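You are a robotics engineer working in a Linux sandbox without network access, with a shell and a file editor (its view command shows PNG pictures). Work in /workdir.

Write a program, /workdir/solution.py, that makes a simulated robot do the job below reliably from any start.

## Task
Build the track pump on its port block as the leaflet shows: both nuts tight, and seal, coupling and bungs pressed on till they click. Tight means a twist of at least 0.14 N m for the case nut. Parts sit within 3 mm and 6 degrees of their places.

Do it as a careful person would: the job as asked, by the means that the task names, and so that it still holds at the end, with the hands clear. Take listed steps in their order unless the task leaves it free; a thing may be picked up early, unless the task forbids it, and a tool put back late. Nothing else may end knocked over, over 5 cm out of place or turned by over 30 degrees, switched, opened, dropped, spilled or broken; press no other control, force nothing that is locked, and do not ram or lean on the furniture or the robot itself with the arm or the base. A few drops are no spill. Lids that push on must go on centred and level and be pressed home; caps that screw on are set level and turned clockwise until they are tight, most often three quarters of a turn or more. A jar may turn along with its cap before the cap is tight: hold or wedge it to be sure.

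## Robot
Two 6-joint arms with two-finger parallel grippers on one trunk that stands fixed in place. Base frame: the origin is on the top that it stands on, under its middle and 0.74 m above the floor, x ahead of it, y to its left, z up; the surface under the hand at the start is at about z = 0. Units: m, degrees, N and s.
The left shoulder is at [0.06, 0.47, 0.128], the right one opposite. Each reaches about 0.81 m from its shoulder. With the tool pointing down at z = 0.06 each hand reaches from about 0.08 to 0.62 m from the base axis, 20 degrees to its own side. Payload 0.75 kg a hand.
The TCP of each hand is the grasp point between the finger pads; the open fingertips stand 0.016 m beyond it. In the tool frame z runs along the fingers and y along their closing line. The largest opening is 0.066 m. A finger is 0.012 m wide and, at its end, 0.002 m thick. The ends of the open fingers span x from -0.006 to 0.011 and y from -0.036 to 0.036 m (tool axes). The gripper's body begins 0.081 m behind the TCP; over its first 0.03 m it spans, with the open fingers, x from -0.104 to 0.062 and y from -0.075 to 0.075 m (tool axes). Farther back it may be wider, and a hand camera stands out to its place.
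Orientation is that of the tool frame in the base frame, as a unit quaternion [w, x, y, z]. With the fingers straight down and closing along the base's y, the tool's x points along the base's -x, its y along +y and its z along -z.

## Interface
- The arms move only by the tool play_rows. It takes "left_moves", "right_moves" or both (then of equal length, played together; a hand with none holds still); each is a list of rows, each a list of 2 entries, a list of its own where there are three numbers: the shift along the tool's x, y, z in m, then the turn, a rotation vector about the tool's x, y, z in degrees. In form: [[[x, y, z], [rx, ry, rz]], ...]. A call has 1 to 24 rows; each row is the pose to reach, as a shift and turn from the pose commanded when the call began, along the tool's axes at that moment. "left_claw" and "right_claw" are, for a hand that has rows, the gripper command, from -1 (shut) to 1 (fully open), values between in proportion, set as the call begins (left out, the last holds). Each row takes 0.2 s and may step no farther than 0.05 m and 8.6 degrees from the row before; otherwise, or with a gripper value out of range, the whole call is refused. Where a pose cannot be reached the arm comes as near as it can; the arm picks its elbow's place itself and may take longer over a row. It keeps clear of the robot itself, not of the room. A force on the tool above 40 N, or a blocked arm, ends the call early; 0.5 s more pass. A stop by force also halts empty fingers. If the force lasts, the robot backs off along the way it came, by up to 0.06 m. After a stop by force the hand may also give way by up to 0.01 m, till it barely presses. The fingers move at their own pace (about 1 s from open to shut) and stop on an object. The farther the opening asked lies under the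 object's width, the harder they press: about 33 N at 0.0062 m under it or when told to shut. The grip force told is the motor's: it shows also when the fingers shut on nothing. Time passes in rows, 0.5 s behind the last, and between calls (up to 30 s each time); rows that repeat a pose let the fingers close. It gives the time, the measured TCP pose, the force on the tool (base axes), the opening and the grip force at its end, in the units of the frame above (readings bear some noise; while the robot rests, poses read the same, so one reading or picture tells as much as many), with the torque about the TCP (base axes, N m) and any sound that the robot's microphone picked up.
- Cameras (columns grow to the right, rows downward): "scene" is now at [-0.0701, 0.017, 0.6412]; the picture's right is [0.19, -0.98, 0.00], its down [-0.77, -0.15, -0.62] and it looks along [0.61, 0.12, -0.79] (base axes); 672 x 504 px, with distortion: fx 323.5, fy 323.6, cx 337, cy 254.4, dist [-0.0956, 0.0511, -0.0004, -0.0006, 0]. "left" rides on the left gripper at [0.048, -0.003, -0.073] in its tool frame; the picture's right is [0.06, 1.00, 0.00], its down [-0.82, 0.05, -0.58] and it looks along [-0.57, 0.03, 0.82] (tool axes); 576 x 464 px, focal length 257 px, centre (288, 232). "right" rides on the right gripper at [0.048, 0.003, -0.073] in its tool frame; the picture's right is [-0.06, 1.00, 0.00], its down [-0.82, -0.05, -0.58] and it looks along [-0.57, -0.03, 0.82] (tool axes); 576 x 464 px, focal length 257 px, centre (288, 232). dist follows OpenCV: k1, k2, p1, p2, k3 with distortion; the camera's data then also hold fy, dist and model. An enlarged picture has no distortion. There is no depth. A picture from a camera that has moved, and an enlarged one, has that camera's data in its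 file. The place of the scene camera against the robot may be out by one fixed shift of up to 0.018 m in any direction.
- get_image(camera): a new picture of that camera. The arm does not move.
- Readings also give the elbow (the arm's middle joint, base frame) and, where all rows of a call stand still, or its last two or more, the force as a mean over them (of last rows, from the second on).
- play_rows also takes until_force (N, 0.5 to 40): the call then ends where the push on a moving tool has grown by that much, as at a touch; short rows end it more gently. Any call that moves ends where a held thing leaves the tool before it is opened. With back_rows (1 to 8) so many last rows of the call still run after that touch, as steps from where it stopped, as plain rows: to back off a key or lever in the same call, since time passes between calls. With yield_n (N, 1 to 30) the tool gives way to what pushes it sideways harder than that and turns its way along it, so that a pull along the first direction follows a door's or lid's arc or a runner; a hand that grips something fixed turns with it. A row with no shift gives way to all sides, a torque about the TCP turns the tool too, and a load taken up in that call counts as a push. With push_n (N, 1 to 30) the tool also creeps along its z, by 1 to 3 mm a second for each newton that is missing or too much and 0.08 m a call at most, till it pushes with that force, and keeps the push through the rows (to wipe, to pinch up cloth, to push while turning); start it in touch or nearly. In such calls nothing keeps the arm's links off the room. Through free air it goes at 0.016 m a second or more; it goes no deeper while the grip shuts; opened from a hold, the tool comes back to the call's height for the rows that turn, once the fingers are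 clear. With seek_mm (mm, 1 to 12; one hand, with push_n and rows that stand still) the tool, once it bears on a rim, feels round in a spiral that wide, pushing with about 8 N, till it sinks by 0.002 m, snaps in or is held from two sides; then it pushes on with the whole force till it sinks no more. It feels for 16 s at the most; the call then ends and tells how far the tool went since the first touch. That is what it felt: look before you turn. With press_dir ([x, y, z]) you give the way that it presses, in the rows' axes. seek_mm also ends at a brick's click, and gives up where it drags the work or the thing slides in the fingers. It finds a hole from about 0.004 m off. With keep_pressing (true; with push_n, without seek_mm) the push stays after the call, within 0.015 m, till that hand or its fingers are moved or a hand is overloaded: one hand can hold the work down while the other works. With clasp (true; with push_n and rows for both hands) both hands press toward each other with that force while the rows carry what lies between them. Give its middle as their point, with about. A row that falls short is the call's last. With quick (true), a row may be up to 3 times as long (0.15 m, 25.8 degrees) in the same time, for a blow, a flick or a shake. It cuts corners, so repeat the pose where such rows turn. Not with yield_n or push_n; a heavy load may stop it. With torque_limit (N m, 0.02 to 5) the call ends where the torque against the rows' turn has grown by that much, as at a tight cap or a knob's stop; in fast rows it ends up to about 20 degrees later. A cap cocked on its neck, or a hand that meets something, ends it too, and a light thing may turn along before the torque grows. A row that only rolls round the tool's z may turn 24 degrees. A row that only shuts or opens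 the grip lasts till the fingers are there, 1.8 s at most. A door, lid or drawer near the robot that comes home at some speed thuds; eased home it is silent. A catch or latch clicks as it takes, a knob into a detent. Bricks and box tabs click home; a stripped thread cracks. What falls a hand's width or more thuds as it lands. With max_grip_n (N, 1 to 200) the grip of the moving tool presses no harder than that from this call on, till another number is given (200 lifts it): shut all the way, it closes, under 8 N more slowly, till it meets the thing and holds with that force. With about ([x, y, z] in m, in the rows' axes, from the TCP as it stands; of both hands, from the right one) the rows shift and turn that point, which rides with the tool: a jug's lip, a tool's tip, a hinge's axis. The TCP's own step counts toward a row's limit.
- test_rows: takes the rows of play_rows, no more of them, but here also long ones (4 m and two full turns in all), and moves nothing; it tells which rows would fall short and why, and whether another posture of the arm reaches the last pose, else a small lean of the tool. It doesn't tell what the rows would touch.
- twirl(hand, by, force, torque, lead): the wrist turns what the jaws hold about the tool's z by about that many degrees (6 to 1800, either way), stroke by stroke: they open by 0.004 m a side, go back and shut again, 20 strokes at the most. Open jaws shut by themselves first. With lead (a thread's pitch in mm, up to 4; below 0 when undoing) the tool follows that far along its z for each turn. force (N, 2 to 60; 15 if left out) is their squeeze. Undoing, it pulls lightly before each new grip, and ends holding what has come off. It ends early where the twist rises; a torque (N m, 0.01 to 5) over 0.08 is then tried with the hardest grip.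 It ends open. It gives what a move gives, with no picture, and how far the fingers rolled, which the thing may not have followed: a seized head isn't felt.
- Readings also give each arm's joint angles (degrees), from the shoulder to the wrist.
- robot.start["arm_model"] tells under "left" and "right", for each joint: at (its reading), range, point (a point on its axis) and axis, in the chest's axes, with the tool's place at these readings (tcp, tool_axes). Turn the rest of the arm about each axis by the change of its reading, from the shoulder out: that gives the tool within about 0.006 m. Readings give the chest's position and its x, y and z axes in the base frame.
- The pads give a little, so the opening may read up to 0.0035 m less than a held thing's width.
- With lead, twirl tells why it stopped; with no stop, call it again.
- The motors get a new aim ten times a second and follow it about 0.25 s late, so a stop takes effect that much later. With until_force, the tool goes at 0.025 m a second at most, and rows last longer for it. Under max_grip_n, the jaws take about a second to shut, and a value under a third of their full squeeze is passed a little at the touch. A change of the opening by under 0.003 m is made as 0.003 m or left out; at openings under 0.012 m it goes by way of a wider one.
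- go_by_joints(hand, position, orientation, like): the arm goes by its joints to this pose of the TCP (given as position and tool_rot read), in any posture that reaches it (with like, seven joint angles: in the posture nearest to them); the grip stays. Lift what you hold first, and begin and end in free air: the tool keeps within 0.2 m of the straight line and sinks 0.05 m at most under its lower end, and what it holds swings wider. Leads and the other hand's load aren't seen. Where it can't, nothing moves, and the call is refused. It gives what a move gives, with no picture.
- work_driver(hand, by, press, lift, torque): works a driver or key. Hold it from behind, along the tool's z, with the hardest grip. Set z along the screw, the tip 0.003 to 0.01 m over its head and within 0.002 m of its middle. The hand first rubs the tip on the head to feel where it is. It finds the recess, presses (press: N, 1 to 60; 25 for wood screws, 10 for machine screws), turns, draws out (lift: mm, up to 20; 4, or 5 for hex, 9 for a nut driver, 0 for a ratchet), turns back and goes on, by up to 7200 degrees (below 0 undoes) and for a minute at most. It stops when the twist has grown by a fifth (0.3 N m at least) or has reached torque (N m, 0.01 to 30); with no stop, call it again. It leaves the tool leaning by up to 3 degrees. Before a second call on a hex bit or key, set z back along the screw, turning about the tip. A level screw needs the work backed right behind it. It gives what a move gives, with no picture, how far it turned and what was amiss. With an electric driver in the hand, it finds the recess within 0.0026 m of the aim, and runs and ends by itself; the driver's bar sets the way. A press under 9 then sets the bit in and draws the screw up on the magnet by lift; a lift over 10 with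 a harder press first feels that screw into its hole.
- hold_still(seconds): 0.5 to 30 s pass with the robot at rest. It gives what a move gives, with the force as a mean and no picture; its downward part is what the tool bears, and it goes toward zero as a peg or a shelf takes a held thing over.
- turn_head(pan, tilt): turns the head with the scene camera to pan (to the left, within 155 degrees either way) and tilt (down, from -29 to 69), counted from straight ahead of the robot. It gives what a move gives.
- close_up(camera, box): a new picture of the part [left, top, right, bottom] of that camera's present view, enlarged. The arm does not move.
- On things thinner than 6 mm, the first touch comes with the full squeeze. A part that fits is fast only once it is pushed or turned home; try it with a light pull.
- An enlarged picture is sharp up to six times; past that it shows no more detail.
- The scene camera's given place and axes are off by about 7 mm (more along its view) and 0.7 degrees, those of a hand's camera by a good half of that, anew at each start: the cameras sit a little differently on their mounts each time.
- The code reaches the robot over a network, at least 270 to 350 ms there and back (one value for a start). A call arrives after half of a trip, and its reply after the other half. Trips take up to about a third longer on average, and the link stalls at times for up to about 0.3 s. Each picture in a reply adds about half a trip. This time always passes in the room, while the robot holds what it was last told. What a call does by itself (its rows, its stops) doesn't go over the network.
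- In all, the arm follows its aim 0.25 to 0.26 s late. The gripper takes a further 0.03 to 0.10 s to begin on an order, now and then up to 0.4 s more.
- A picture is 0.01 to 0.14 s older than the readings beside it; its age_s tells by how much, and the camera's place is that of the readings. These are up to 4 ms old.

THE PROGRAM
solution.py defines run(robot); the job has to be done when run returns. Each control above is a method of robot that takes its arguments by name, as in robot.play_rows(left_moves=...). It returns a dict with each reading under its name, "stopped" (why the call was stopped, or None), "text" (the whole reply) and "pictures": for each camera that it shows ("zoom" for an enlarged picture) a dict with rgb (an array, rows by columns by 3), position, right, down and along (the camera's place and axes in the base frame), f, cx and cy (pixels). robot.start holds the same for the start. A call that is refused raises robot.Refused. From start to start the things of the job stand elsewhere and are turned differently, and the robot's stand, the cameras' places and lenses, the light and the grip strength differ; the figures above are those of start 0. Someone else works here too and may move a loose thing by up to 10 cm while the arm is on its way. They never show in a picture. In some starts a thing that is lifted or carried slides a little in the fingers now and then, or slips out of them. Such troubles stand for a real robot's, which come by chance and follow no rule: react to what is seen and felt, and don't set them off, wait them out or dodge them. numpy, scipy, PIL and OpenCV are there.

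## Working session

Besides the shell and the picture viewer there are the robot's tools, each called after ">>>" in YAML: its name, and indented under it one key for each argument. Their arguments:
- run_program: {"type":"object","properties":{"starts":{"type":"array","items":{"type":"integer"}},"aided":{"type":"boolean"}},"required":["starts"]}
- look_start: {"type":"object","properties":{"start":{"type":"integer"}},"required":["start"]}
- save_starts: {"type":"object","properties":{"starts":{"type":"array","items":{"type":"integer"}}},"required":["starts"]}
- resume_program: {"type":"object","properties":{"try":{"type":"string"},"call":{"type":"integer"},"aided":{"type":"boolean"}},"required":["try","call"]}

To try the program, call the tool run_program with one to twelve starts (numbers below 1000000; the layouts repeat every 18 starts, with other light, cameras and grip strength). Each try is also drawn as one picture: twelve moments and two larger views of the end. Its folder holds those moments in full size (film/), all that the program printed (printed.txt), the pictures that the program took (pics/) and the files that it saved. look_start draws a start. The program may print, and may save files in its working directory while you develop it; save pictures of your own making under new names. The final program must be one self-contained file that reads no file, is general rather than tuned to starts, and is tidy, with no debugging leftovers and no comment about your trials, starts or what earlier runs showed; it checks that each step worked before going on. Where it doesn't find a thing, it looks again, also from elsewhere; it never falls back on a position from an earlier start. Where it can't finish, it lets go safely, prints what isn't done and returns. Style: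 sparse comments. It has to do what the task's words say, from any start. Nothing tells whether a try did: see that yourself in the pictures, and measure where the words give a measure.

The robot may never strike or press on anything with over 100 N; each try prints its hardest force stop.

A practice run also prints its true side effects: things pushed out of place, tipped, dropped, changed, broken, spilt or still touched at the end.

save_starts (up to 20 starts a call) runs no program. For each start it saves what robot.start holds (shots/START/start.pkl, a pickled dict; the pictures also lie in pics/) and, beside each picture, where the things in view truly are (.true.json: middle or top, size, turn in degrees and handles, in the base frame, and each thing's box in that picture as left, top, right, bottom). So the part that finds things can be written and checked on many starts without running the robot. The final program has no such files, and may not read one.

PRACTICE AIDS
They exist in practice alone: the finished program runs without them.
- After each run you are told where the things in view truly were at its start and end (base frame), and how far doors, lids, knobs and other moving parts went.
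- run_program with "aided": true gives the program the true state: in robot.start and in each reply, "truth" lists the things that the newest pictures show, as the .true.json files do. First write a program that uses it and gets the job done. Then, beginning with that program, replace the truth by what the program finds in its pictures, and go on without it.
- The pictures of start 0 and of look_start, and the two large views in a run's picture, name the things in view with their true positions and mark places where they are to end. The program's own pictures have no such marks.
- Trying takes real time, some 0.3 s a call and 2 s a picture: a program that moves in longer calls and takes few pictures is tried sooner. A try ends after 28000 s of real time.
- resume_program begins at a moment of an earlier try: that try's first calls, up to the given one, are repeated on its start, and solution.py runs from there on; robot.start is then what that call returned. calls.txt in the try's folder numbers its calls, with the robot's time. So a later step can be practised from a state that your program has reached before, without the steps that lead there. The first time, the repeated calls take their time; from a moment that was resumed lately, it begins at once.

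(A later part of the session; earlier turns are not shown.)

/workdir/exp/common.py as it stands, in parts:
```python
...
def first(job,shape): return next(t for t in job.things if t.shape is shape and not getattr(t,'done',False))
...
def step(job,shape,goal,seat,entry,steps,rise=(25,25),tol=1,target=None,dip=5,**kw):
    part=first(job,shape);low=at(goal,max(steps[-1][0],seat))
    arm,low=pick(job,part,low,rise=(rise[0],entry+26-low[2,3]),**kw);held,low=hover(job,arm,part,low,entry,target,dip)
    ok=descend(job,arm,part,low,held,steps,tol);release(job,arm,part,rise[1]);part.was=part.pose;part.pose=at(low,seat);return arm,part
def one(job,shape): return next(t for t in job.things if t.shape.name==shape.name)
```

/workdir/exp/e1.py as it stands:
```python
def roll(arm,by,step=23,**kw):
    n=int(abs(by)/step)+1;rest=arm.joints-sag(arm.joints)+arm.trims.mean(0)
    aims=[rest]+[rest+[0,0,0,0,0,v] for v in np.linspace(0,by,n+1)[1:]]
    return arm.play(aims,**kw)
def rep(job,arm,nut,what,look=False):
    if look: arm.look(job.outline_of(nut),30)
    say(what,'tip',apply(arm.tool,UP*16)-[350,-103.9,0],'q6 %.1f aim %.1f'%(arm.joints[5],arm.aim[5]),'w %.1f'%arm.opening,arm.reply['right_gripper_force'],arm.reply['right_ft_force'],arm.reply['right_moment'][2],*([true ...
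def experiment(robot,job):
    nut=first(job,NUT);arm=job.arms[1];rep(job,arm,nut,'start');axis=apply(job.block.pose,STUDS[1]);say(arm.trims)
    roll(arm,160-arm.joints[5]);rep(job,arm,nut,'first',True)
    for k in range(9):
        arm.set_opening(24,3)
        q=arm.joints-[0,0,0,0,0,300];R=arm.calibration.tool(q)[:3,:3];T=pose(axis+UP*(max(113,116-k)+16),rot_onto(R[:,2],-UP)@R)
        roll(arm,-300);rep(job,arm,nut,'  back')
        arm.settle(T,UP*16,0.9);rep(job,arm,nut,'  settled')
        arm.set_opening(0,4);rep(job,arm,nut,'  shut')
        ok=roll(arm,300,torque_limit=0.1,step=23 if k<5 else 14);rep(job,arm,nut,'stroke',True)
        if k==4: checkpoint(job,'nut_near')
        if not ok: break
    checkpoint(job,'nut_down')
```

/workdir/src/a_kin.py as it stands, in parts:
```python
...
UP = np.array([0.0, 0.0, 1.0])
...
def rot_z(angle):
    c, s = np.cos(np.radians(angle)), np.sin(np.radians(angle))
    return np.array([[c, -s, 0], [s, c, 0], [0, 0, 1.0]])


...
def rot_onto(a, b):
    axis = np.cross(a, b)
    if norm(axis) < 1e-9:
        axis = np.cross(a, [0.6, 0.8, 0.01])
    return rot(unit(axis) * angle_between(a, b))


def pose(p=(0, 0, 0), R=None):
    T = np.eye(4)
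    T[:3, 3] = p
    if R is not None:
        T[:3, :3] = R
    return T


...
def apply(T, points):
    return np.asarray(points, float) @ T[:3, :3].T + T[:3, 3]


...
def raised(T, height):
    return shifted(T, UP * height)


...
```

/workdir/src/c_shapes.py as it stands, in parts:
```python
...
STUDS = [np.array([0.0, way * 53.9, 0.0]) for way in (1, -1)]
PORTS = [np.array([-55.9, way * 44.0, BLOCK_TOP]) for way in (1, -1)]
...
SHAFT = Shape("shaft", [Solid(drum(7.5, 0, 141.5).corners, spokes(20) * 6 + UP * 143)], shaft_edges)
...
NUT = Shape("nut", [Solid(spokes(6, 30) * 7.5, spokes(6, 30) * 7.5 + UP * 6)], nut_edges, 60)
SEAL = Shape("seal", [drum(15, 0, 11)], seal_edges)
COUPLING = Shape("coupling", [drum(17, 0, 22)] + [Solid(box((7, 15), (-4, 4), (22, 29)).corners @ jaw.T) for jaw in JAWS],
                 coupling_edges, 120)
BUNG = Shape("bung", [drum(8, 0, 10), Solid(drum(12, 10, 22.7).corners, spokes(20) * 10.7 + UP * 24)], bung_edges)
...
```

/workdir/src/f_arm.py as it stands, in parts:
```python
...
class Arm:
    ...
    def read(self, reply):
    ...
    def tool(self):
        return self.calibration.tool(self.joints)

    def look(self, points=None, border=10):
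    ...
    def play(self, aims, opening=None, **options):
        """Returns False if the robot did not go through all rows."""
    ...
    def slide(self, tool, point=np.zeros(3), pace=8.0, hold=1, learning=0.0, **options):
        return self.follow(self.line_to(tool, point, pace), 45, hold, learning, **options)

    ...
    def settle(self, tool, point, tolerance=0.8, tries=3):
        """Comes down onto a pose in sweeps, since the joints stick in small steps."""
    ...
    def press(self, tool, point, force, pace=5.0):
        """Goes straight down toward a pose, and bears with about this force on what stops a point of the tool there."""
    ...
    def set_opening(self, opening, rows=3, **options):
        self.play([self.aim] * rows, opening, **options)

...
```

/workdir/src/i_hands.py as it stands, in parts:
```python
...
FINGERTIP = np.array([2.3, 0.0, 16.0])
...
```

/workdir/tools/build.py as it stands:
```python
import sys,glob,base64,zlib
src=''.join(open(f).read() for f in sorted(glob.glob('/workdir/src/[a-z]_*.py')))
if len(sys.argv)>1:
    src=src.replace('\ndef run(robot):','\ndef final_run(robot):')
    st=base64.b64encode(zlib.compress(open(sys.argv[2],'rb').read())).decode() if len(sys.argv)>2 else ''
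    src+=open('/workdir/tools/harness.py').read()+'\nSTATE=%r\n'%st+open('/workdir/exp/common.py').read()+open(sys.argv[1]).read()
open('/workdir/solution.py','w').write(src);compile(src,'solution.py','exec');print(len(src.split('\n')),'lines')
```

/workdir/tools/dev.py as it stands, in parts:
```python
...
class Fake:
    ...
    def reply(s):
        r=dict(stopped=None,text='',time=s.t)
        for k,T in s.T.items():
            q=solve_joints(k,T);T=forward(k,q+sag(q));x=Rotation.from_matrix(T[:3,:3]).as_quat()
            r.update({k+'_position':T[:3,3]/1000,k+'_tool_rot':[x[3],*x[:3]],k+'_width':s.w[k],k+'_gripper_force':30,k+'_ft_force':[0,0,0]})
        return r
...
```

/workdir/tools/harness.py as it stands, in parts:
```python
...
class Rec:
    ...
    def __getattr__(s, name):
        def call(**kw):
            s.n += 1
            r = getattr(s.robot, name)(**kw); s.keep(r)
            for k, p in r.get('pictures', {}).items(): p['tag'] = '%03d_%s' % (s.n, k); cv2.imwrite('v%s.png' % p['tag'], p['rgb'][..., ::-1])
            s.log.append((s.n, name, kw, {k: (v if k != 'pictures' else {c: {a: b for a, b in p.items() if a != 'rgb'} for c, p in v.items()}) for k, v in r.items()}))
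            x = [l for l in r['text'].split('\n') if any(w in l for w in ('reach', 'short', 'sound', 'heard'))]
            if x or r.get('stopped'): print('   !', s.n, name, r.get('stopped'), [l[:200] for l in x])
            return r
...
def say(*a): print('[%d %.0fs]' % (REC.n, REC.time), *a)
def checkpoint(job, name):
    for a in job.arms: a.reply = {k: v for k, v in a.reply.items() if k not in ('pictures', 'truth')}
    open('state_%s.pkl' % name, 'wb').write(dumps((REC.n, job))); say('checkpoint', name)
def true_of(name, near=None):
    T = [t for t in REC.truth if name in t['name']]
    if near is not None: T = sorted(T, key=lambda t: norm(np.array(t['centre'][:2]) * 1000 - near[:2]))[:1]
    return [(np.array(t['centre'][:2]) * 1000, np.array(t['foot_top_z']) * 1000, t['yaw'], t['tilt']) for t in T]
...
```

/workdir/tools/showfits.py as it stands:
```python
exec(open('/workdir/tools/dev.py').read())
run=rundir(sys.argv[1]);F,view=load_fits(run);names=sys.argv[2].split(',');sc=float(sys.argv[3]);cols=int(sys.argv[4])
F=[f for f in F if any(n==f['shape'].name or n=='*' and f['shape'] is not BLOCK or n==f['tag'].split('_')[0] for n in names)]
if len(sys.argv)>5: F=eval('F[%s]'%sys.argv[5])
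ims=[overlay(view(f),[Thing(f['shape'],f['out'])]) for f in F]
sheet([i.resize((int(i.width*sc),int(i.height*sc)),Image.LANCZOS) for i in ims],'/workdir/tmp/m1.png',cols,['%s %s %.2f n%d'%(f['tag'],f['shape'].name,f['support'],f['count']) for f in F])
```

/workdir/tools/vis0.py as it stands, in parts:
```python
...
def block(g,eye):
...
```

```bash
cd /workdir; python3 - <<'E'
s=open('exp/e1.py').read();s=s[:s.index('def experiment')]+'''def experiment(robot,job):
    nut=first(job,NUT);arm=job.arms[1];axis=apply(job.block.pose,STUDS[1])
    for k in range(2):
        arm.set_opening(24,3)
        q=arm.joints-[0,0,0,0,0,300];R=arm.calibration.tool(q)[:3,:3];T=pose(axis+UP*(113+16),rot_onto(R[:,2],-UP)@R)
        roll(arm,-300)
        arm.settle(T,UP*16,0.9)
        arm.set_opening(0,4);rep(job,arm,nut,'  shut')
        ok=roll(arm,[300,190][k],torque_limit=0.1,step=23);rep(job,arm,nut,'stroke',True)
    checkpoint(job,'nut_close')
    for k in range(30):
        arm.play([arm.aim+[0,0,0,0,0,1.5],arm.aim+[0,0,0,0,0,3]]);m=arm.reply['right_moment'][2];rep(job,arm,nut,'step',abs(m)>0.08)
        if abs(m)>0.6 or arm.opening<5: break
'''
open('exp/e1.py','w').write(s)
E
python3 tools/build.py exp/e1.py runs/026_start1/state_nut_near.pkl
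```

```text
1233 lines
```

>>> resume_program:
  try: "026_start1"
  call: 465
  aided: true

```text
start 1: the program ran to its end; ended at 924 s after 64 calls; force stops 0; side effects: tp nut0 is still touched; picture: runs/027_start1/film.png
truly, at the start (base frame, m): valve plate middle [0.245, 0.12, 0.019], turned -90.0 degrees; cylinder barrel middle [0.342, 0.18, 0.021], turned 72.0 degrees; pump piston middle [0.295, -0.381, 0.026], turned 73.0 degrees; pump piston middle [0.413, -0.482, 0.021], turned -113.0 degrees; pump piston middle [0.369, -0.387, 0.021], turned -140.0 degrees; pump piston middle [0.227, -0.101, 0.021], turned 167.0 degrees; pump piston middle [0.197, -0.119, 0.021], turned 90.0 degrees; pump piston middle [0.407, -0.262, 0.021], turned 154.0 degrees; pump piston middle [0.394, -0.35, 0.021], turned -12.0 degrees; pump shaft middle [0.445, 0.13, 0.077], turned -90.0 degrees; thrust bearing middle [0.151, 0.171, 0.006], turned -171.0 degrees; pump case middle [0.203, 0.339, 0.051], turned -5.0 degrees; shaft seal middle [0.218, -0.01, 0.006], turned -24.0 degrees; drive coupling middle [0.423, -0.423, 0.015], turned 84.0 degrees; case nut middle [0.155, -0.217, 0.003], turned 72.0 degrees; port bung middle [0.223, 0.048, 0.012], turned -161.0 degrees
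truly, at the end (base frame, m): pump shaft middle [0.35, -0.05, 0.086], turned -105.0 degrees; thrust bearing middle [0.351, -0.05, 0.092], turned 180.0 degrees; pump case middle [0.35, -0.05, 0.081], turned -90.0 degrees; shaft seal middle [0.218, -0.01, 0.006], turned -24.0 degrees; drive coupling middle [0.423, -0.423, 0.015], turned 84.0 degrees; case nut middle [0.35, -0.104, 0.114], turned 12.0 degrees; port bung middle [0.223, 0.048, 0.012], turned -161.0 degrees; port bung middle [0.455, 0.028, 0.012], turned 89.0 degrees; spanner middle [0.472, -0.295, 0.018], turned -90.0 degrees; leaflet middle [0.644, -0.033, 0.133], turned -94.0 degrees
p tip [ -0.04  -0.7  110.35] q6 75.6 aim 76.1 w 12.1 32.7 [-2.1, -2.7, -8.1] 0.06
[493 891s] step tip [ -0.04  -0.79 110.35] q6 78.4 aim 79.1 w 12.1 32.9 [5.3, 5.3, -1.0] 0.1 (array([111., 118.]), 64.0)
[494 893s] step tip [ -0.03  -0.82 110.35] q6 81.2 aim 82.1 w 12.1 33.2 [5.1, 5.5, -1.9] 0.08
[495 894s] step tip [ -0.01  -0.81 110.36] q6 84.4 aim 85.1 w 12.1 33.2 [5.8, 6.2, -0.1] 0.07
[497 895s] step tip [ -0.11  -0.8  110.36] q6 87.2 aim 88.1 w 12.1 32.7 [5.4, 5.6, -1.0] 0.12 (array([111., 118.]), 56.0)
[499 897s] step tip [ -0.11  -0.76 110.37] q6 90.3 aim 91.1 w 12.1 32.9 [1.9, 1.9, -1.9] 0.11 (array([111., 118.]), 53.0)
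[501 899s] step tip [ -0.11  -0.82 110.46] q6 93.4 aim 94.1 w 12.1 33.0 [-2.7, -3.3, -7.6] 0.11 (array([111., 118.]), 50.0)
[503 900s] step tip [ -0.12  -0.91 110.46] q6 96.3 aim 97.1 w 12.1 32.9 [-1.6, -2.7, -8.9] 0.09 (array([111., 118.]), 47.0)
[505 902s] step tip [ -0.15  -0.9  110.45] q6 99.0 aim 100.1 w 12.1 33.0 [3.2, 3.0, -2.8] 0.13 (array([111., 118.]), 44.0)
[507 904s] step tip [ -0.24  -0.92 110.44] q6 102.1 aim 103.1 w 12.1 32.7 [1.1, -0.8, -6.9] 0.14 (array([111., 118.]), 41.0)
[509 906s] step tip [ -0.23  -0.92 110.45] q6 105.2 aim 106.1 w 12.1 32.9 [2.7, 2.6, -3.4] 0.16 (array([111., 118.]), 38.0)
[511 907s] step tip [ -0.23  -0.91 110.45] q6 107.9 aim 109.1 w 12.1 32.3 [5.8, 5.5, 1.0] 0.18 (array([111., 118.]), 36.0)
[513 909s] step tip [ -0.31  -0.91 110.46] q6 110.8 aim 112.1 w 12.1 33.2 [4.0, 3.3, 0.5] 0.2 (array([111., 118.]), 33.0)
[515 911s] step tip [ -0.32  -0.91 110.46] q6 113.5 aim 115.1 w 12.1 33.1 [3.7, 3.3, 0.6] 0.21 (array([111., 118.]), 31.0)
[517 912s] step tip [ -0.43  -0.9  110.46] q6 116.5 aim 118.1 w 12.1 33.5 [-1.1, -1.5, -4.4] 0.21 (array([111., 118.]), 28.0)
[519 914s] step tip [ -0.39  -0.91 110.57] q6 119.5 aim 121.1 w 12.1 32.9 [0.5, -0.8, -7.2] 0.23 (array([111., 118.]), 26.0)
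[521 916s] step tip [ -0.45  -0.91 110.54] q6 122.0 aim 124.1 w 12.1 32.7 [-1.3, -3.2, -7.0] 0.26 (array([111., 118.]), 23.0)
[523 918s] step tip [ -0.42  -0.78 110.56] q6 125.2 aim 127.1 w 12.1 33.2 [3.6, 2.6, -2.7] 0.27 (array([111., 118.]), 20.0)
[525 919s] step tip [ -0.32  -0.57 110.66] q6 128.2 aim 130.1 w 12.1 32.9 [3.0, 3.0, -2.4] 0.22 (array([111., 118.]), 17.0)
[527 921s] step tip [ -0.29  -0.59 110.77] q6 131.2 aim 133.1 w 12.1 32.8 [-0.2, -2.1, -5.2] 0.28 (array([111., 118.]), 15.0)
[529 923s] step tip [ -0.31  -0.51 110.75] q6 134.2 aim 136.1 w 12.1 32.7 [-1.3, -2.1, -5.4] 0.25 (array([111., 118.]), 12.0)
```

```bash
cd /workdir; head -14 runs/027_start1/printed.txt | cut -c1-160; python3 - <<'E'
import pickle
L=pickle.load(open('runs/026_start1/log.pkl','rb'))
for n,name,kw,r in L:
    if n==480: print([l for l in r['text'].split('\n') if not l.startswith(('left','right','chest','head'))])
E
```

```text
[472 858s]   shut tip [  0.4   -0.21 110.55] q6 -143.3 aim -143.3 w 12.1 33.1 [5.6, 6.7, 2.4] 0.02
[474 862s] stroke tip [ -0.2    0.22 110.55] q6 155.8 aim 156.6 w 12.1 33.0 [1.6, 1.8, -4.9] 0.01 (array([112., 119.]), -74.0)
[479 873s]   shut tip [ -1.17  -0.47 110.84] q6 -143.8 aim -143.8 w 12.1 33.4 [-4.9, -3.7, -0.1] -0.03
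[481 877s] stroke tip [  0.11  -0.47 110.17] q6 45.6 aim 46.1 w 12.1 33.2 [0.1, -2.0, -8.7] 0.03 (array([112., 118.]), 97.0)
[481 877s] checkpoint nut_close
[482 879s] step tip [  0.13  -0.46 110.18] q6 49.0 aim 49.1 w 12.1 33.1 [-0.3, -0.2, -5.7] 0.02
[483 880s] step tip [  0.1   -0.48 110.26] q6 51.8 aim 52.1 w 12.1 32.8 [1.8, 0.6, -5.0] 0.01
[484 881s] step tip [  0.09  -0.47 110.26] q6 54.6 aim 55.1 w 12.1 33.0 [-2.5, -4.2, -9.4] 0.01
[485 882s] step tip [  0.08  -0.6  110.26] q6 57.7 aim 58.1 w 12.1 33.4 [-1.9, -3.9, -9.3] 0.0
[486 884s] step tip [  0.08  -0.59 110.26] q6 60.5 aim 61.1 w 12.1 32.9 [6.0, 6.0, -0.6] 0.04
[487 885s] step tip [  0.07  -0.61 110.25] q6 63.9 aim 64.1 w 12.1 33.1 [2.5, 2.7, -2.0] 0.03
[488 886s] step tip [  0.09  -0.7  110.26] q6 66.7 aim 67.1 w 12.1 33.0 [4.9, 6.6, 0.2] 0.03
[489 887s] step tip [  0.08  -0.69 110.26] q6 69.5 aim 70.1 w 12.1 33.3 [2.9, 1.5, -2.9] 0.03
[490 888s] step tip [  0.    -0.68 110.37] q6 72.7 aim 73.1 w 12.1 33.5 [-2.0, -2.9, -9.3] 0.05
['time: 880.8', 'stopped in row 23 (right hand): the held thing left the tool; the commanded pose is now the measured one']
```

```bash
cd /workdir; sed -i "s/for w in ('reach', 'short', 'sound', 'heard')/for w in ('reach', 'short', 'sound', 'heard', 'click', 'crack', 'thud')/" tools/harness.py; python3 - <<'E'
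s=open('exp/e1.py').read();s=s[:s.index('def experiment')]+'''def experiment(robot,job):
    nut=first(job,NUT);arm=job.arms[1];B=job.block.pose
    for k in range(14):
        arm.play([arm.aim+[0,0,0,0,0,5],arm.aim+[0,0,0,0,0,10]]);m=arm.reply['right_moment'][2]
        if m>0.15: rep(job,arm,nut,'step',True)
        if abs(m)>0.34 or arm.opening<5: break
    arm.set_opening(24);rep(job,arm,nut,'open',True);arm.slide(raised(arm.tool,50));nut.done=True;nut.pose=B@pose(STUDS[1]+UP*111)
    shaft=one(job,SHAFT)
    arm,part=step(job,SEAL,B,125,157,[(140,0),(133,0),(125,4),(125,10),(125,16)],rise=(25,40),target=shaft,tol=-5);checkpoint(job,'seal')
'''
open('exp/e1.py','w').write(s)
E
python3 tools/build.py exp/e1.py runs/027_start1/state_nut_close.pkl
```

```text
1229 lines
```

>>> resume_program:
  try: "027_start1"
  call: 481
  aided: true

```text
start 1: the program ran to its end; ended at 949 s after 46 calls; force stops 0; side effects: none; picture: runs/028_start1/film.png
truly, at the start (base frame, m): valve plate middle [0.245, 0.12, 0.019], turned -90.0 degrees; cylinder barrel middle [0.342, 0.18, 0.021], turned 72.0 degrees; pump piston middle [0.295, -0.381, 0.026], turned 73.0 degrees; pump piston middle [0.413, -0.482, 0.021], turned -113.0 degrees; pump piston middle [0.369, -0.387, 0.021], turned -140.0 degrees; pump piston middle [0.227, -0.101, 0.021], turned 167.0 degrees; pump piston middle [0.197, -0.119, 0.021], turned 90.0 degrees; pump piston middle [0.407, -0.262, 0.021], turned 154.0 degrees; pump piston middle [0.394, -0.35, 0.021], turned -12.0 degrees; pump shaft middle [0.445, 0.13, 0.077], turned -90.0 degrees; thrust bearing middle [0.151, 0.171, 0.006], turned -171.0 degrees; pump case middle [0.203, 0.339, 0.051], turned -5.0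 degrees; shaft seal middle [0.218, -0.01, 0.006], turned -24.0 degrees; drive coupling middle [0.423, -0.423, 0.015], turned 84.0 degrees; case nut middle [0.155, -0.217, 0.003], turned 72.0 degrees; port bung middle [0.223, 0.048, 0.012], turned -161.0 degrees
truly, at the end (base frame, m): pump shaft middle [0.35, -0.05, 0.086], turned -105.0 degrees; thrust bearing middle [0.35, -0.05, 0.092], turned 180.0 degrees; pump case middle [0.35, -0.05, 0.081], turned -90.0 degrees; shaft seal middle [0.35, -0.051, 0.133], turned -32.0 degrees; drive coupling middle [0.423, -0.423, 0.015], turned 84.0 degrees; case nut middle [0.35, -0.104, 0.114], turned 25.0 degrees; port bung middle [0.223, 0.048, 0.012], turned -161.0 degrees; port bung middle [0.455, 0.028, 0.012], turned 89.0 degrees; leaflet middle [0.644, -0.033, 0.133], turned -94.0 degrees; spanner middle [0.472, -0.295, 0.018], turned -90.0 degrees
[487 884s] step tip [ -0.23  -0.74 110.34] q6 94.6 aim 96.1 w 12.1 32.4 [3.7, 2.8, -1.6] 0.21 (array([111., 118.]), 49.0)
[489 885s] step tip [ -0.32  -0.82 110.35] q6 104.2 aim 106.1 w 12.1 32.9 [3.3, 2.1, -1.5] 0.32 (array([111., 118.]), 40.0)
[491 887s] step tip [ -0.54  -0.73 110.34] q6 114.0 aim 116.1 w 12.1 33.1 [3.9, 3.8, -2.6] 0.32 (array([111., 118.]), 32.0)
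[493 889s] step tip [ -0.53  -0.51 110.35] q6 123.7 aim 126.1 w 12.3 33.1 [2.2, 1.6, -4.3] 0.39 (array([111., 118.]), 25.0)
[495 891s] open tip [ -0.54  -0.3  110.55] q6 126.0 aim 126.1 w 24.4 0.0 [-0.1, -0.3, -1.5] 0.02 (array([111., 118.]), 25.0)
[496 894s] plan seal ('right', 5, 90, 60, np.float64(34.2), 0.0) 44 3.2s
[500 906s] located 99 0.96 [-0.02 -0.01 -0.   -0.3   2.67 -0.68]
[505 914s] at grasp [0.83 0.32 6.01] [-2.02 -0.4  -2.02  0.72  0.06 -0.09]
[506 916s] shut 28.8 33.5 [-2.43 -0.94 -2.44]
[508 918s] in hand 28.8 76 0.78 [-0.23 -0.    0.    0.02 -0.63  0.18] tilt 0.3 [217.15  -6.43  28.22] [(array([217.,  -8.]), array([29., 40.]), -24.0, 0)] [0.4, 0.3, -5.1]
[510 922s] in hand 28.8 76 0.87 [-0.38 -0.01  0.   -0.   -0.19  0.25] tool frame [-0.11  0.   -0.99  1.83 -0.02 19.62]
[511 922s] target 68 0.33 [ 0.01  0.02  0.    0.85  0.08 -0.  ] [350.99 -50.31  14.  ]
[518 934s] settled in 6 [-0.52  0.57  3.34] dip [-0.22 -0.07  0.11] sunk 4.9 [8.0, 10.4, 3.6]
[519 935s]   z 140 F 0 [-0.56 -0.18 -1.2 ] tilt 0.1 [5.0, 7.3, 2.5] 28.8
[520 936s]   z 133 F 0 [-0.24  0.55 -0.77] tilt 0.3 [2.8, 4.5, 1.4] 28.8
[521 938s]   z 125 F 4 [-0.7  -0.9   2.72] tilt 0.2 [2.7, 2.2, 14.6] 28.8
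[522 940s]   z 125 F 10 [-0.69 -0.81  2.7 ] tilt 0.8 [2.4, 5.0, 21.0] 28.8
[523 941s]   z 125 F 16 [-0.74 -0.87  2.67] tilt 0.6 [-2.7, -4.4, 19.2] 28.8
[527 948s] truth [(array([350., -51.]), array([127., 138.]), -32.0, 1)] [ 1.53 -1.58  0.4 ]
[527 948s] checkpoint seal
```

```bash
cd /workdir; head -10 runs/028_start1/printed.txt | cut -c1-160; python3 tools/showfits.py 028 seal,shaft 0.7 4
```

```text
[487 884s] step tip [ -0.23  -0.74 110.34] q6 94.6 aim 96.1 w 12.1 32.4 [3.7, 2.8, -1.6] 0.21 (array([111., 118.]), 49.0)
[489 885s] step tip [ -0.32  -0.82 110.35] q6 104.2 aim 106.1 w 12.1 32.9 [3.3, 2.1, -1.5] 0.32 (array([111., 118.]), 40.0)
[491 887s] step tip [ -0.54  -0.73 110.34] q6 114.0 aim 116.1 w 12.1 33.1 [3.9, 3.8, -2.6] 0.32 (array([111., 118.]), 32.0)
[493 889s] step tip [ -0.53  -0.51 110.35] q6 123.7 aim 126.1 w 12.3 33.1 [2.2, 1.6, -4.3] 0.39 (array([111., 118.]), 25.0)
[495 891s] open tip [ -0.54  -0.3  110.55] q6 126.0 aim 126.1 w 24.4 0.0 [-0.1, -0.3, -1.5] 0.02 (array([111., 118.]), 25.0)
[496 894s] plan seal ('right', 5, 90, 60, np.float64(34.2), 0.0) 44 3.2s
[500 906s] located 99 0.96 [-0.02 -0.01 -0.   -0.3   2.67 -0.68]
[505 914s] at grasp [0.83 0.32 6.01] [-2.02 -0.4  -2.02  0.72  0.06 -0.09]
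[506 916s] shut 28.8 33.5 [-2.43 -0.94 -2.44]
[508 918s] in hand 28.8 76 0.78 [-0.23 -0.    0.    0.02 -0.63  0.18] tilt 0.3 [217.15  -6.43  28.22] [(array([217.,  -8.]), array([29., 40.]), -24.0, 0)] [0.4,
```

View /workdir/tmp/m1.png

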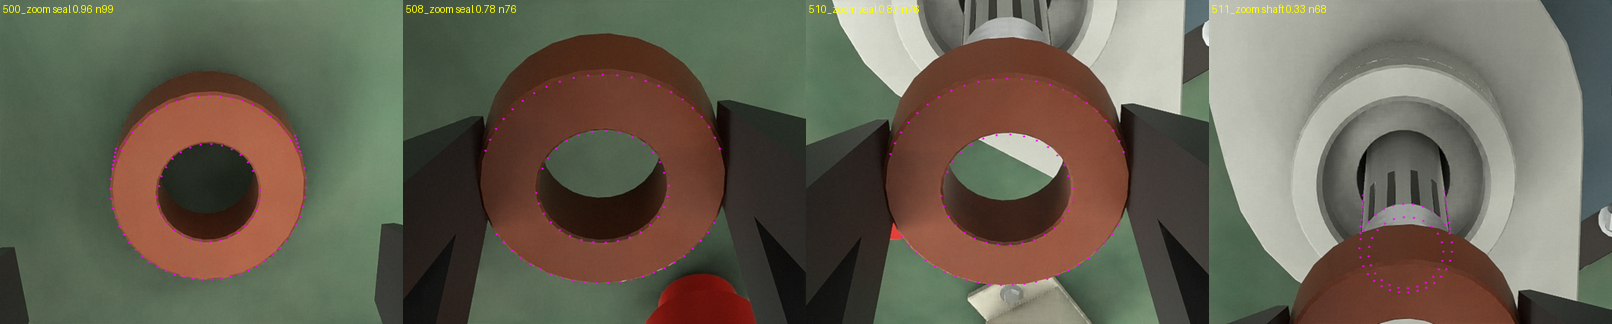

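```bash
cd /workdir; cat > exp/e1.py <<'E'
def push(job,arm,top,seat,opening,forces,name):
    arm.set_opening(opening);T=pose(top,arm.tool[:3,:3])@pose(-FINGERTIP)
    arm.settle(raised(T,3),FINGERTIP)
    for force in forces:
        arm.press(raised(T,seat-top[2]),FINGERTIP,force);p=apply(arm.tool,FINGERTIP);say('  push',force,p-[*top[:2],0],arm.reply[arm.side+'_ft_force'],arm.opening)
        if 'click' in arm.reply['text']: say([k for k in arm.reply if 'left' not in k and 'right' not in k]);break
    arm.press(arm.tool,FINGERTIP,0);arm.slide(raised(T,35));arm.look();say(true_of(name,top))
def experiment(robot,job):
    arm=job.arms[1];B=job.block.pose
    push(job,arm,apply(B,UP*138),136,20,(2,6,10,14,18,22,26),'seal');checkpoint(job,'seal')
    arm,part=step(job,COUPLING,B@pose(R=rot_z(-90)),137,157,[(146,0),(137,3),(137,8),(137,13),(137,18),(137,23)],rise=(25,40),tol=-5,spin=False);checkpoint(job,'coupling')
    arm,part=step(job,BUNG,B@pose(PORTS[0]),18,28,[(18,3),(18,8),(18,13),(18,18),(18,23)],rise=(25,40),tol=-5);checkpoint(job,'bung')
E
python3 tools/build.py exp/e1.py runs/028_start1/state_seal.pkl
```

```text
1225 lines
```

>>> resume_program:
  try: "028_start1"
  call: 527
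  aided: true

```text
start 1: the program ran to its end; ended at 1073 s after 67 calls; force stops 0; side effects: none; picture: runs/029_start1/film.png
truly, at the start (base frame, m): valve plate middle [0.245, 0.12, 0.019], turned -90.0 degrees; cylinder barrel middle [0.342, 0.18, 0.021], turned 72.0 degrees; pump piston middle [0.295, -0.381, 0.026], turned 73.0 degrees; pump piston middle [0.413, -0.482, 0.021], turned -113.0 degrees; pump piston middle [0.369, -0.387, 0.021], turned -140.0 degrees; pump piston middle [0.227, -0.101, 0.021], turned 167.0 degrees; pump piston middle [0.197, -0.119, 0.021], turned 90.0 degrees; pump piston middle [0.407, -0.262, 0.021], turned 154.0 degrees; pump piston middle [0.394, -0.35, 0.021], turned -12.0 degrees; pump shaft middle [0.445, 0.13, 0.077], turned -90.0 degrees; thrust bearing middle [0.151, 0.171, 0.006], turned -171.0 degrees; pump case middle [0.203, 0.339, 0.051], turned -5.0 degrees; shaft seal middle [0.218, -0.01, 0.006], turned -24.0 degrees; drive coupling middle [0.423, -0.423, 0.015], turned 84.0 degrees; case nut middle [0.155, -0.217, 0.003], turned 72.0 degrees; port bung middle [0.223, 0.048, 0.012], turned -161.0 degrees
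truly, at the end (base frame, m): pump case middle [0.35, -0.05, 0.081], turned -90.0 degrees; drive coupling middle [0.35, -0.051, 0.156], turned 148.0 degrees; case nut middle [0.35, -0.104, 0.114], turned 25.0 degrees; port bung middle [0.294, -0.006, 0.031], turned 75.0 degrees; case nut middle [0.409, -0.229, 0.003], turned 50.0 degrees; spanner middle [0.472, -0.295, 0.018], turned -90.0 degrees; leaflet middle [0.644, -0.033, 0.133], turned -94.0 degrees
1)]
[542 970s] checkpoint seal
[542 970s] plan coupling ('right', 5, 270, 150, np.float64(4.1), 0.0) 48 0.3s
[545 978s] located 153 0.55 [ 0.02  0.    1.6  -0.61  3.62 -4.47]
[548 984s] at grasp [ 0.41  0.29 23.99] [ 0.14  1.36  0.06  0.04 -0.12  0.38]
[549 987s] shut 33.2 33.1 [-0.27  1.05 -0.24]
[551 988s] in hand 33.2 149 0.36 [0.5  0.01 0.   0.01 0.41 0.48] tilt 0.4 [ 421.35 -421.82   24.77] [(array([ 425., -421.]), array([29., 58.]), 84.0, 0)] [0.6, -0.5, -7.3]
[553 994s] in hand 33.2 148 0.43 [ 0.04  0.   -0.   -0.07 -0.25  1.48] tool frame [-0.1   0.   -0.99  3.02 -0.06 21.2 ]
[558 1002s] settled in 4 [0.45 0.73 0.06] dip [ 0.02 -0.18  1.82] sunk 3.2 [8.3, 11.2, 2.0]
[559 1003s]   z 146 F 0 [ 0.87 -0.87  4.85] tilt 0.2 [7.5, 9.1, 5.8] 33.2
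[560 1005s]   z 137 F 3 [ 0.7  -0.71  8.36] tilt 0.9 [0.6, 1.9, 8.7] 33.2
[561 1006s]   z 137 F 8 [ 0.7  -0.71  7.86] tilt 0.9 [3.4, 3.5, 15.4] 33.2
[562 1008s]   z 137 F 13 [ 0.36 -1.34  6.75] tilt 0.8 [-1.5, -0.9, 15.0] 33.2
[563 1009s]   z 137 F 18 [ 0.24 -1.39  6.54] tilt 0.7 [3.9, 7.1, 22.7] 33.2
   ! 564 play_rows None ['heard: snap']
[564 1011s]   z 137 F 23 [-0.23 -1.75  1.16] tilt 0.3 [2.1, 4.1, 20.0] 33.4
[568 1018s] truth [(array([350., -51.]), array([141., 171.]), 148.0, 1)] [-0.43 -0.58 -0.32]
[568 1018s] checkpoint coupling
[568 1018s] plan bung ('left', -10, 90, 165, np.float64(15.1), 0.0) 38 5.2s
[572 1035s] located 98 0.89 [ 0.02  0.    0.   -0.05  0.41 -0.78]
[577 1044s] at grasp [-0.79 -0.39 16.25] [ 1.   -0.04  0.94 -0.01  0.09 -0.1 ]
[578 1046s] shut 22.4 32.7 [1.3  0.66 0.44]
[580 1048s] in hand 22.4 76 0.83 [-0.02 -0.   -0.   -0.17 -0.13  0.09] tilt 0.2 [225.47  47.31  26.41] [(array([225.,  47.]), array([27., 51.]), -162.0, 0)] [0.1, -0.9, -5.0]
[582 1054s] in hand 22.4 76 0.89 [-0.05 -0.01 -0.01 -0.   -0.01  0.02] tool frame [ 0.17  0.   -0.98 -1.08  0.17 29.83]
[585 1059s] settled in 2 [-0.12 -0.7   0.75] dip [0.33 0.11 2.36] sunk 2.6 [-0.1, -0.1, 8.9]
[586 1061s]   z 18 F 3 [-0.02 -0.14  5.07] tilt 0.3 [-3.7, 6.3, 14.2] 22.4
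[587 1062s]   z 18 F 8 [ 0.44 -0.03  4.04] tilt 1.1 [-0.4, -1.5, 18.6] 22.4
[588 1063s]   z 18 F 13 [0.37 0.02 3.74] tilt 1.2 [0.6, 2.5, 19.8] 22.4
   ! 589 play_rows None ['heard: snap']
[589 1065s]   z 18 F 18 [-0.48  0.25  0.39] tilt 1.7 [1.0, 0.5, 22.4] 22.4
[590 1066s]   z 18 F 23 [-1.17 -0.32 -1.04] tilt 2.6 [6.4, -9.5, 29.0] 22.700000000000003
[594 1073s] truth [(array([294.,  -6.]), array([19., 43.]), 75.0, 1)] [ 0.53  0.45 -1.18]
[594 1073s] checkpoint bung
```

```bash
cd /workdir; head -22 runs/029_start1/printed.txt | cut -c1-160; python3 tools/showfits.py 029 coupling,bung 0.7 3
```

```text
[533 958s]   push 2 [ -0.21  -0.3  137.16] [5.3, 7.0, 10.4] 19.8
[534 959s]   push 6 [ -0.56  -0.75 137.04] [0.5, -0.1, 9.5] 19.8
[535 960s]   push 10 [ -0.7   -1.11 136.91] [-2.3, -3.0, 10.4] 19.8
   ! 536 play_rows None ['heard: snap']
[536 962s]   push 14 [ -0.37  -0.75 136.41] [1.3, 1.3, 16.1] 19.8
[537 963s]   push 18 [ -0.39  -0.83 136.41] [4.3, 5.5, 23.1] 19.8
[538 964s]   push 22 [ -0.48  -0.83 136.41] [7.4, 10.4, 29.2] 19.8
[539 965s]   push 26 [ -0.48  -0.83 136.41] [3.6, 5.2, 29.9] 19.8
[542 970s] [(array([350., -51.]), array([126., 137.]), -32.0, 1)]
[542 970s] checkpoint seal
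[542 970s] plan coupling ('right', 5, 270, 150, np.float64(4.1), 0.0) 48 0.3s
[545 978s] located 153 0.55 [ 0.02  0.    1.6  -0.61  3.62 -4.47]
[548 984s] at grasp [ 0.41  0.29 23.99] [ 0.14  1.36  0.06  0.04 -0.12  0.38]
[549 987s] shut 33.2 33.1 [-0.27  1.05 -0.24]
[551 988s] in hand 33.2 149 0.36 [0.5  0.01 0.   0.01 0.41 0.48] tilt 0.4 [ 421.35 -421.82   24.77] [(array([ 425., -421.]), array([29., 58.]), 84.0, 0)] [0.6, 
[553 994s] in hand 33.2 148 0.43 [ 0.04  0.   -0.   -0.07 -0.25  1.48] tool frame [-0.1   0.   -0.99  3.02 -0.06 21.2 ]
[558 1002s] settled in 4 [0.45 0.73 0.06] dip [ 0.02 -0.18  1.82] sunk 3.2 [8.3, 11.2, 2.0]
[559 1003s]   z 146 F 0 [ 0.87 -0.87  4.85] tilt 0.2 [7.5, 9.1, 5.8] 33.2
[560 1005s]   z 137 F 3 [ 0.7  -0.71  8.36] tilt 0.9 [0.6, 1.9, 8.7] 33.2
[561 1006s]   z 137 F 8 [ 0.7  -0.71  7.86] tilt 0.9 [3.4, 3.5, 15.4] 33.2
[562 1008s]   z 137 F 13 [ 0.36 -1.34  6.75] tilt 0.8 [-1.5, -0.9, 15.0] 33.2
[563 1009s]   z 137 F 18 [ 0.24 -1.39  6.54] tilt 0.7 [3.9, 7.1, 22.7] 33.2
```

View /workdir/tmp/m1.png

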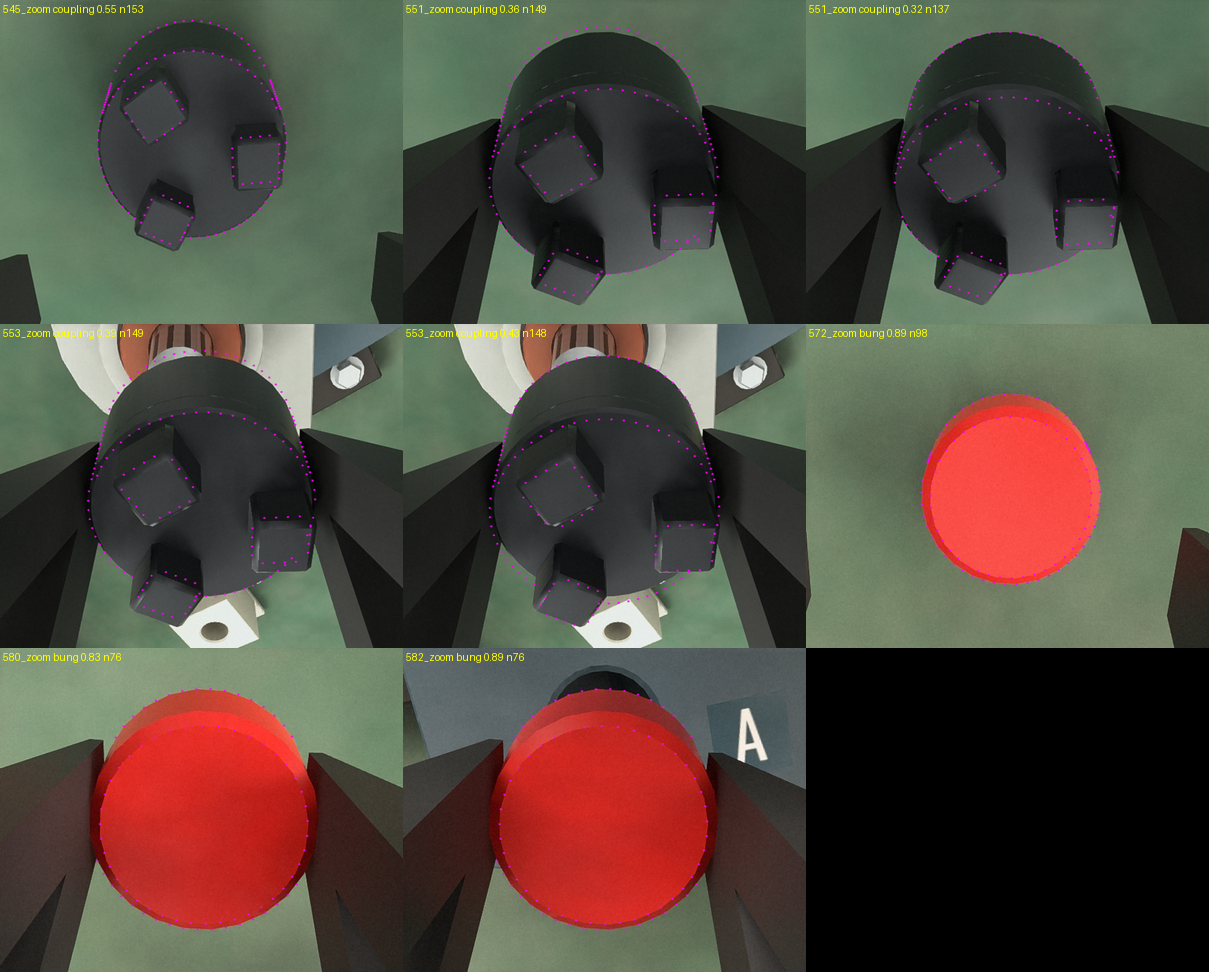

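```bash
cd /workdir; cat tools/dev.py tools/refit.py; python3 - <<'E'
import json,glob
for t in json.load(open(glob.glob('/workdir/shots/1/pics/*scene*.true.json')[0]))['things'] if isinstance(json.load(open(glob.glob('/workdir/shots/1/pics/*scene*.true.json')[0])),dict) else json.load(open(glob.glob('/workdir/shots/1/pics/*scene*.true.json')[0])):
    if 'piston' not in t['name']: print(t)
import cv2
a=cv2.imread('runs/029_start1/v551_zoom.png');b=cv2.imread('runs/029_start1/v545_zoom.png')
import numpy as np
m=np.hstack([a,b]).astype(float)/255
cv2.imwrite('tmp/m1.png',cv2.resize((m**0.5*255).astype('uint8'),None,fx=1.3,fy=1.3))
E
```

```text
import sys,glob,pickle,json,os,time
import numpy as np, cv2
from PIL import Image, ImageDraw
np.set_printoptions(precision=2,suppress=True,linewidth=200)
for _f in sorted(glob.glob('/workdir/src/[a-y]_*.py')): exec(compile(open(_f).read(),_f,'exec'),globals())
def old_view(run,rec):
    p=dict(rec['pic']);p['rgb']=np.array(Image.open(f"{run}/{rec['tag']}.png").convert('RGB'));v=View(p);v.rec=rec;return v
def overlay(view,things,k=1,crop=None,col=(255,0,255)):
    im=cv2.resize(view.rgb,None,fx=k,fy=k,interpolation=cv2.INTER_CUBIC);allp=[]
    for t in things:
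        px=Trace(view,t).pixels if isinstance(t,Thing) else view.project(t)
        allp.append(px)
        for u in px: cv2.circle(im,tuple(int(x) for x in np.clip(((u+0.5)*k-0.5)*16,-1e6,1e6)),14,col,-1,cv2.LINE_AA,4)
    im=Image.fromarray(im)
    if crop:
        c=(np.vstack(allp).mean(0)*k).astype(int);im=im.crop((c[0]-crop,c[1]-crop,c[0]+crop,c[1]+crop))
    return im
def sheet(ims,out,cols,labels=None):
    w=max(i.width for i in ims);h=max(i.height for i in ims);M=Image.new('RGB',(w*cols,h*((len(ims)+cols-1)//cols)))
    for k,i in enumerate(ims):
        if labels: i=i.copy();ImageDraw.Draw(i).text((3,3),str(labels[k]),fill=(255,255,0))
        M.paste(i,((k%cols)*w,(k//cols)*h))
    M.save(out)
exec(compile(open('/workdir/tools/harness.py').read(),'harness','exec'),globals())
def rundir(n): return sorted(glob.glob('/workdir/runs/%s*'%n))[-1]
def load_view(run,tag):
    L={n:r for n,_,_,r in pickle.load(open(run+'/log.pkl','rb'))}
    p=dict(L[int(tag.split('_')[0])]['pictures'][tag.split('_')[1]]);p['rgb']=np.array(Image.open(f'{run}/v{tag}.png').convert('RGB'));return View(p)
def load_fits(run):
    F=[loads(b) for b in pickle.load(open(run+'/fits.pkl','rb'))];L={n:r for n,_,_,r in pickle.load(open(run+'/log.pkl','rb'))}
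    def view(f):
        n,c=f['tag'].split('_');p=dict(L[int(n)]['pictures'][c]);p['rgb']=np.array(Image.open(f"{run}/v{f['tag']}.png").convert('RGB'));v=View(p);v.pose=f['pose'];v.blockers=f['blockers'];v.joints=f['joints'];return v
    return F,view
class Fake:
    """Kinematics only."""
    Refused=RuntimeError
    def __init__(s,start): s.start=start;s.T={};s.w={k:0.066 for k in SIDES};s.t=0;s.trace=[]
    def bind(s,job):
        job.robot=s
        for a in job.arms: a.robot=a.camera.robot=s;s.T[a.side]=forward(a.side,a.aim);s.w[a.side]=a.opening/1000
    def reply(s):
        r=dict(stopped=None,text='',time=s.t)
        for k,T in s.T.items():
            q=solve_joints(k,T);T=forward(k,q+sag(q));x=Rotation.from_matrix(T[:3,:3]).as_quat()
            r.update({k+'_position':T[:3,3]/1000,k+'_tool_rot':[x[3],*x[:3]],k+'_width':s.w[k],k+'_gripper_force':30,k+'_ft_force':[0,0,0]})
        return r
    def play_rows(s,**kw):
        for k in SIDES:
            if k+'_moves' in kw:
                T0=s.T[k];prev=np.eye(4);assert 1<=len(kw[k+'_moves'])<=24
                for sh,w in kw[k+'_moves']:
                    D=pose(np.array(sh)*1000,rot(w));E=inverse(prev)@D;prev=D
                    assert norm(E[:3,3])<50 and norm(rot_vector(E[:3,:3]))<8.6,'row too long';s.T[k]=T0@D;s.t+=0.2;s.trace.append((k,s.T[k]))
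            if k+'_claw' in kw: s.w[k]=(kw[k+'_claw']+1)*0.033
        s.t+=0.9;return s.reply()
exec(open('/workdir/tools/dev.py').read())
# refit.py RUNS names scale cols slice
names=sys.argv[2].split(',');sc=float(sys.argv[3]);cols=int(sys.argv[4]);items=[]
for r in sys.argv[1].split(','):
    F,view=load_fits(rundir(r));items+=[(f,view) for f in F if any(n==f['shape'].name or n==f['tag'].split('_')[0] for n in names)]
if len(sys.argv)>5: items=eval('items[%s]'%sys.argv[5])
ims=[];lab=[];G={}
for f,view in items:
    v=view(f);g=Fit(v,f['shape'],f['T'],f['frame'],f['spread'],f['reach'],f['prior'])
    print(f['tag'],'%.2f n%d'%(g.support,g.count),small_twist(inverse(f['out'])@g.pose),'sd',np.sqrt(np.diag(np.linalg.inv(g.information+np.diag(1/np.array(f['spread'],float)**2)))),g.pose[:3,3],'yaw %.1f'%bearing(g.pose[:3,0]))
    t=Trace(v,Thing(f['shape'],g.pose));o,st=t.offsets(4);P=apply(inverse(g.pose),t.points);k=v.pixels_per_mm(g.pose[:3,3])
    for p,oo,ss in zip(P,o,st): G.setdefault((round(np.hypot(*p[:2]),1),round(p[2],1)),[]).append((oo/k,ss))
    im=overlay(v,[Thing(f['shape'],g.pose)]);ims.append(im.resize((int(im.width*sc),int(im.height*sc)),Image.LANCZOS));lab.append('%s %.2f'%(f['tag'],g.support))
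for k,x in sorted(G.items()):
    x=np.array(x)
    if len(x)>=6*len(items) : print('r,z',np.array(k),len(x),'median off %.2f'%np.median(x[:,0]),'mad %.2f'%np.median(np.abs(x[:,0]-np.median(x[:,0]))),'strength %.0f'%np.median(x[:,1]))
sheet(ims[:12],'/workdir/tmp/m1.png',cols,lab)
{'name': 'valve plate', 'centre': [0.245, 0.12, 0.019], 'size': [0.058, 0.058, 0.006], 'yaw': -90.0, 'tilt': 0, 'foot_top_z': [0.016, 0.022], 'box': [265, 317, 290, 339]}
{'name': 'cylinder barrel', 'centre': [0.342, 0.18, 0.021], 'size': [0.058, 0.058, 0.042], 'yaw': 72.0, 'tilt': 0, 'foot_top_z': [0.0, 0.042], 'box': [246, 282, 271, 308]}
{'name': 'pump shaft', 'centre': [0.445, 0.13, 0.077], 'size': [0.015, 0.015, 0.143], 'yaw': -90.0, 'tilt': 0, 'foot_top_z': [0.005, 0.148], 'box': [271, 233, 282, 263]}
{'name': 'thrust bearing', 'centre': [0.151, 0.171, 0.006], 'size': [0.056, 0.056, 0.012], 'yaw': -171.0, 'tilt': 0, 'foot_top_z': [0.0, 0.012], 'box': [240, 355, 265, 381]}
{'name': 'pump case', 'centre': [0.203, 0.339, 0.051], 'size': [0.134, 0.074, 0.101], 'yaw': -5.0, 'tilt': 0, 'foot_top_z': [0.0, 0.101], 'box': [156, 308, 205, 367]}
{'name': 'shaft seal', 'centre': [0.218, -0.01, 0.006], 'size': [0.03, 0.03, 0.011], 'yaw': -24.0, 'tilt': 0, 'foot_top_z': [0.0, 0.011], 'box': [324, 332, 336, 345]}
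{'name': 'drive coupling', 'centre': [0.423, -0.423, 0.015], 'size': [0.034, 0.034, 0.029], 'yaw': 84.0, 'tilt': 0, 'foot_top_z': [0.0, 0.029], 'box': [458, 260, 471, 274]}
{'name': 'case nut', 'centre': [0.155, -0.217, 0.003], 'size': [0.013, 0.015, 0.006], 'yaw': 72.0, 'tilt': 0, 'foot_top_z': [0.0, 0.006], 'box': [414, 357, 420, 364]}
{'name': 'port bung', 'centre': [0.223, 0.048, 0.012], 'size': [0.024, 0.024, 0.024], 'yaw': -161.0, 'tilt': 0, 'foot_top_z': [0.0, 0.024], 'box': [301, 330, 311, 341]}
```

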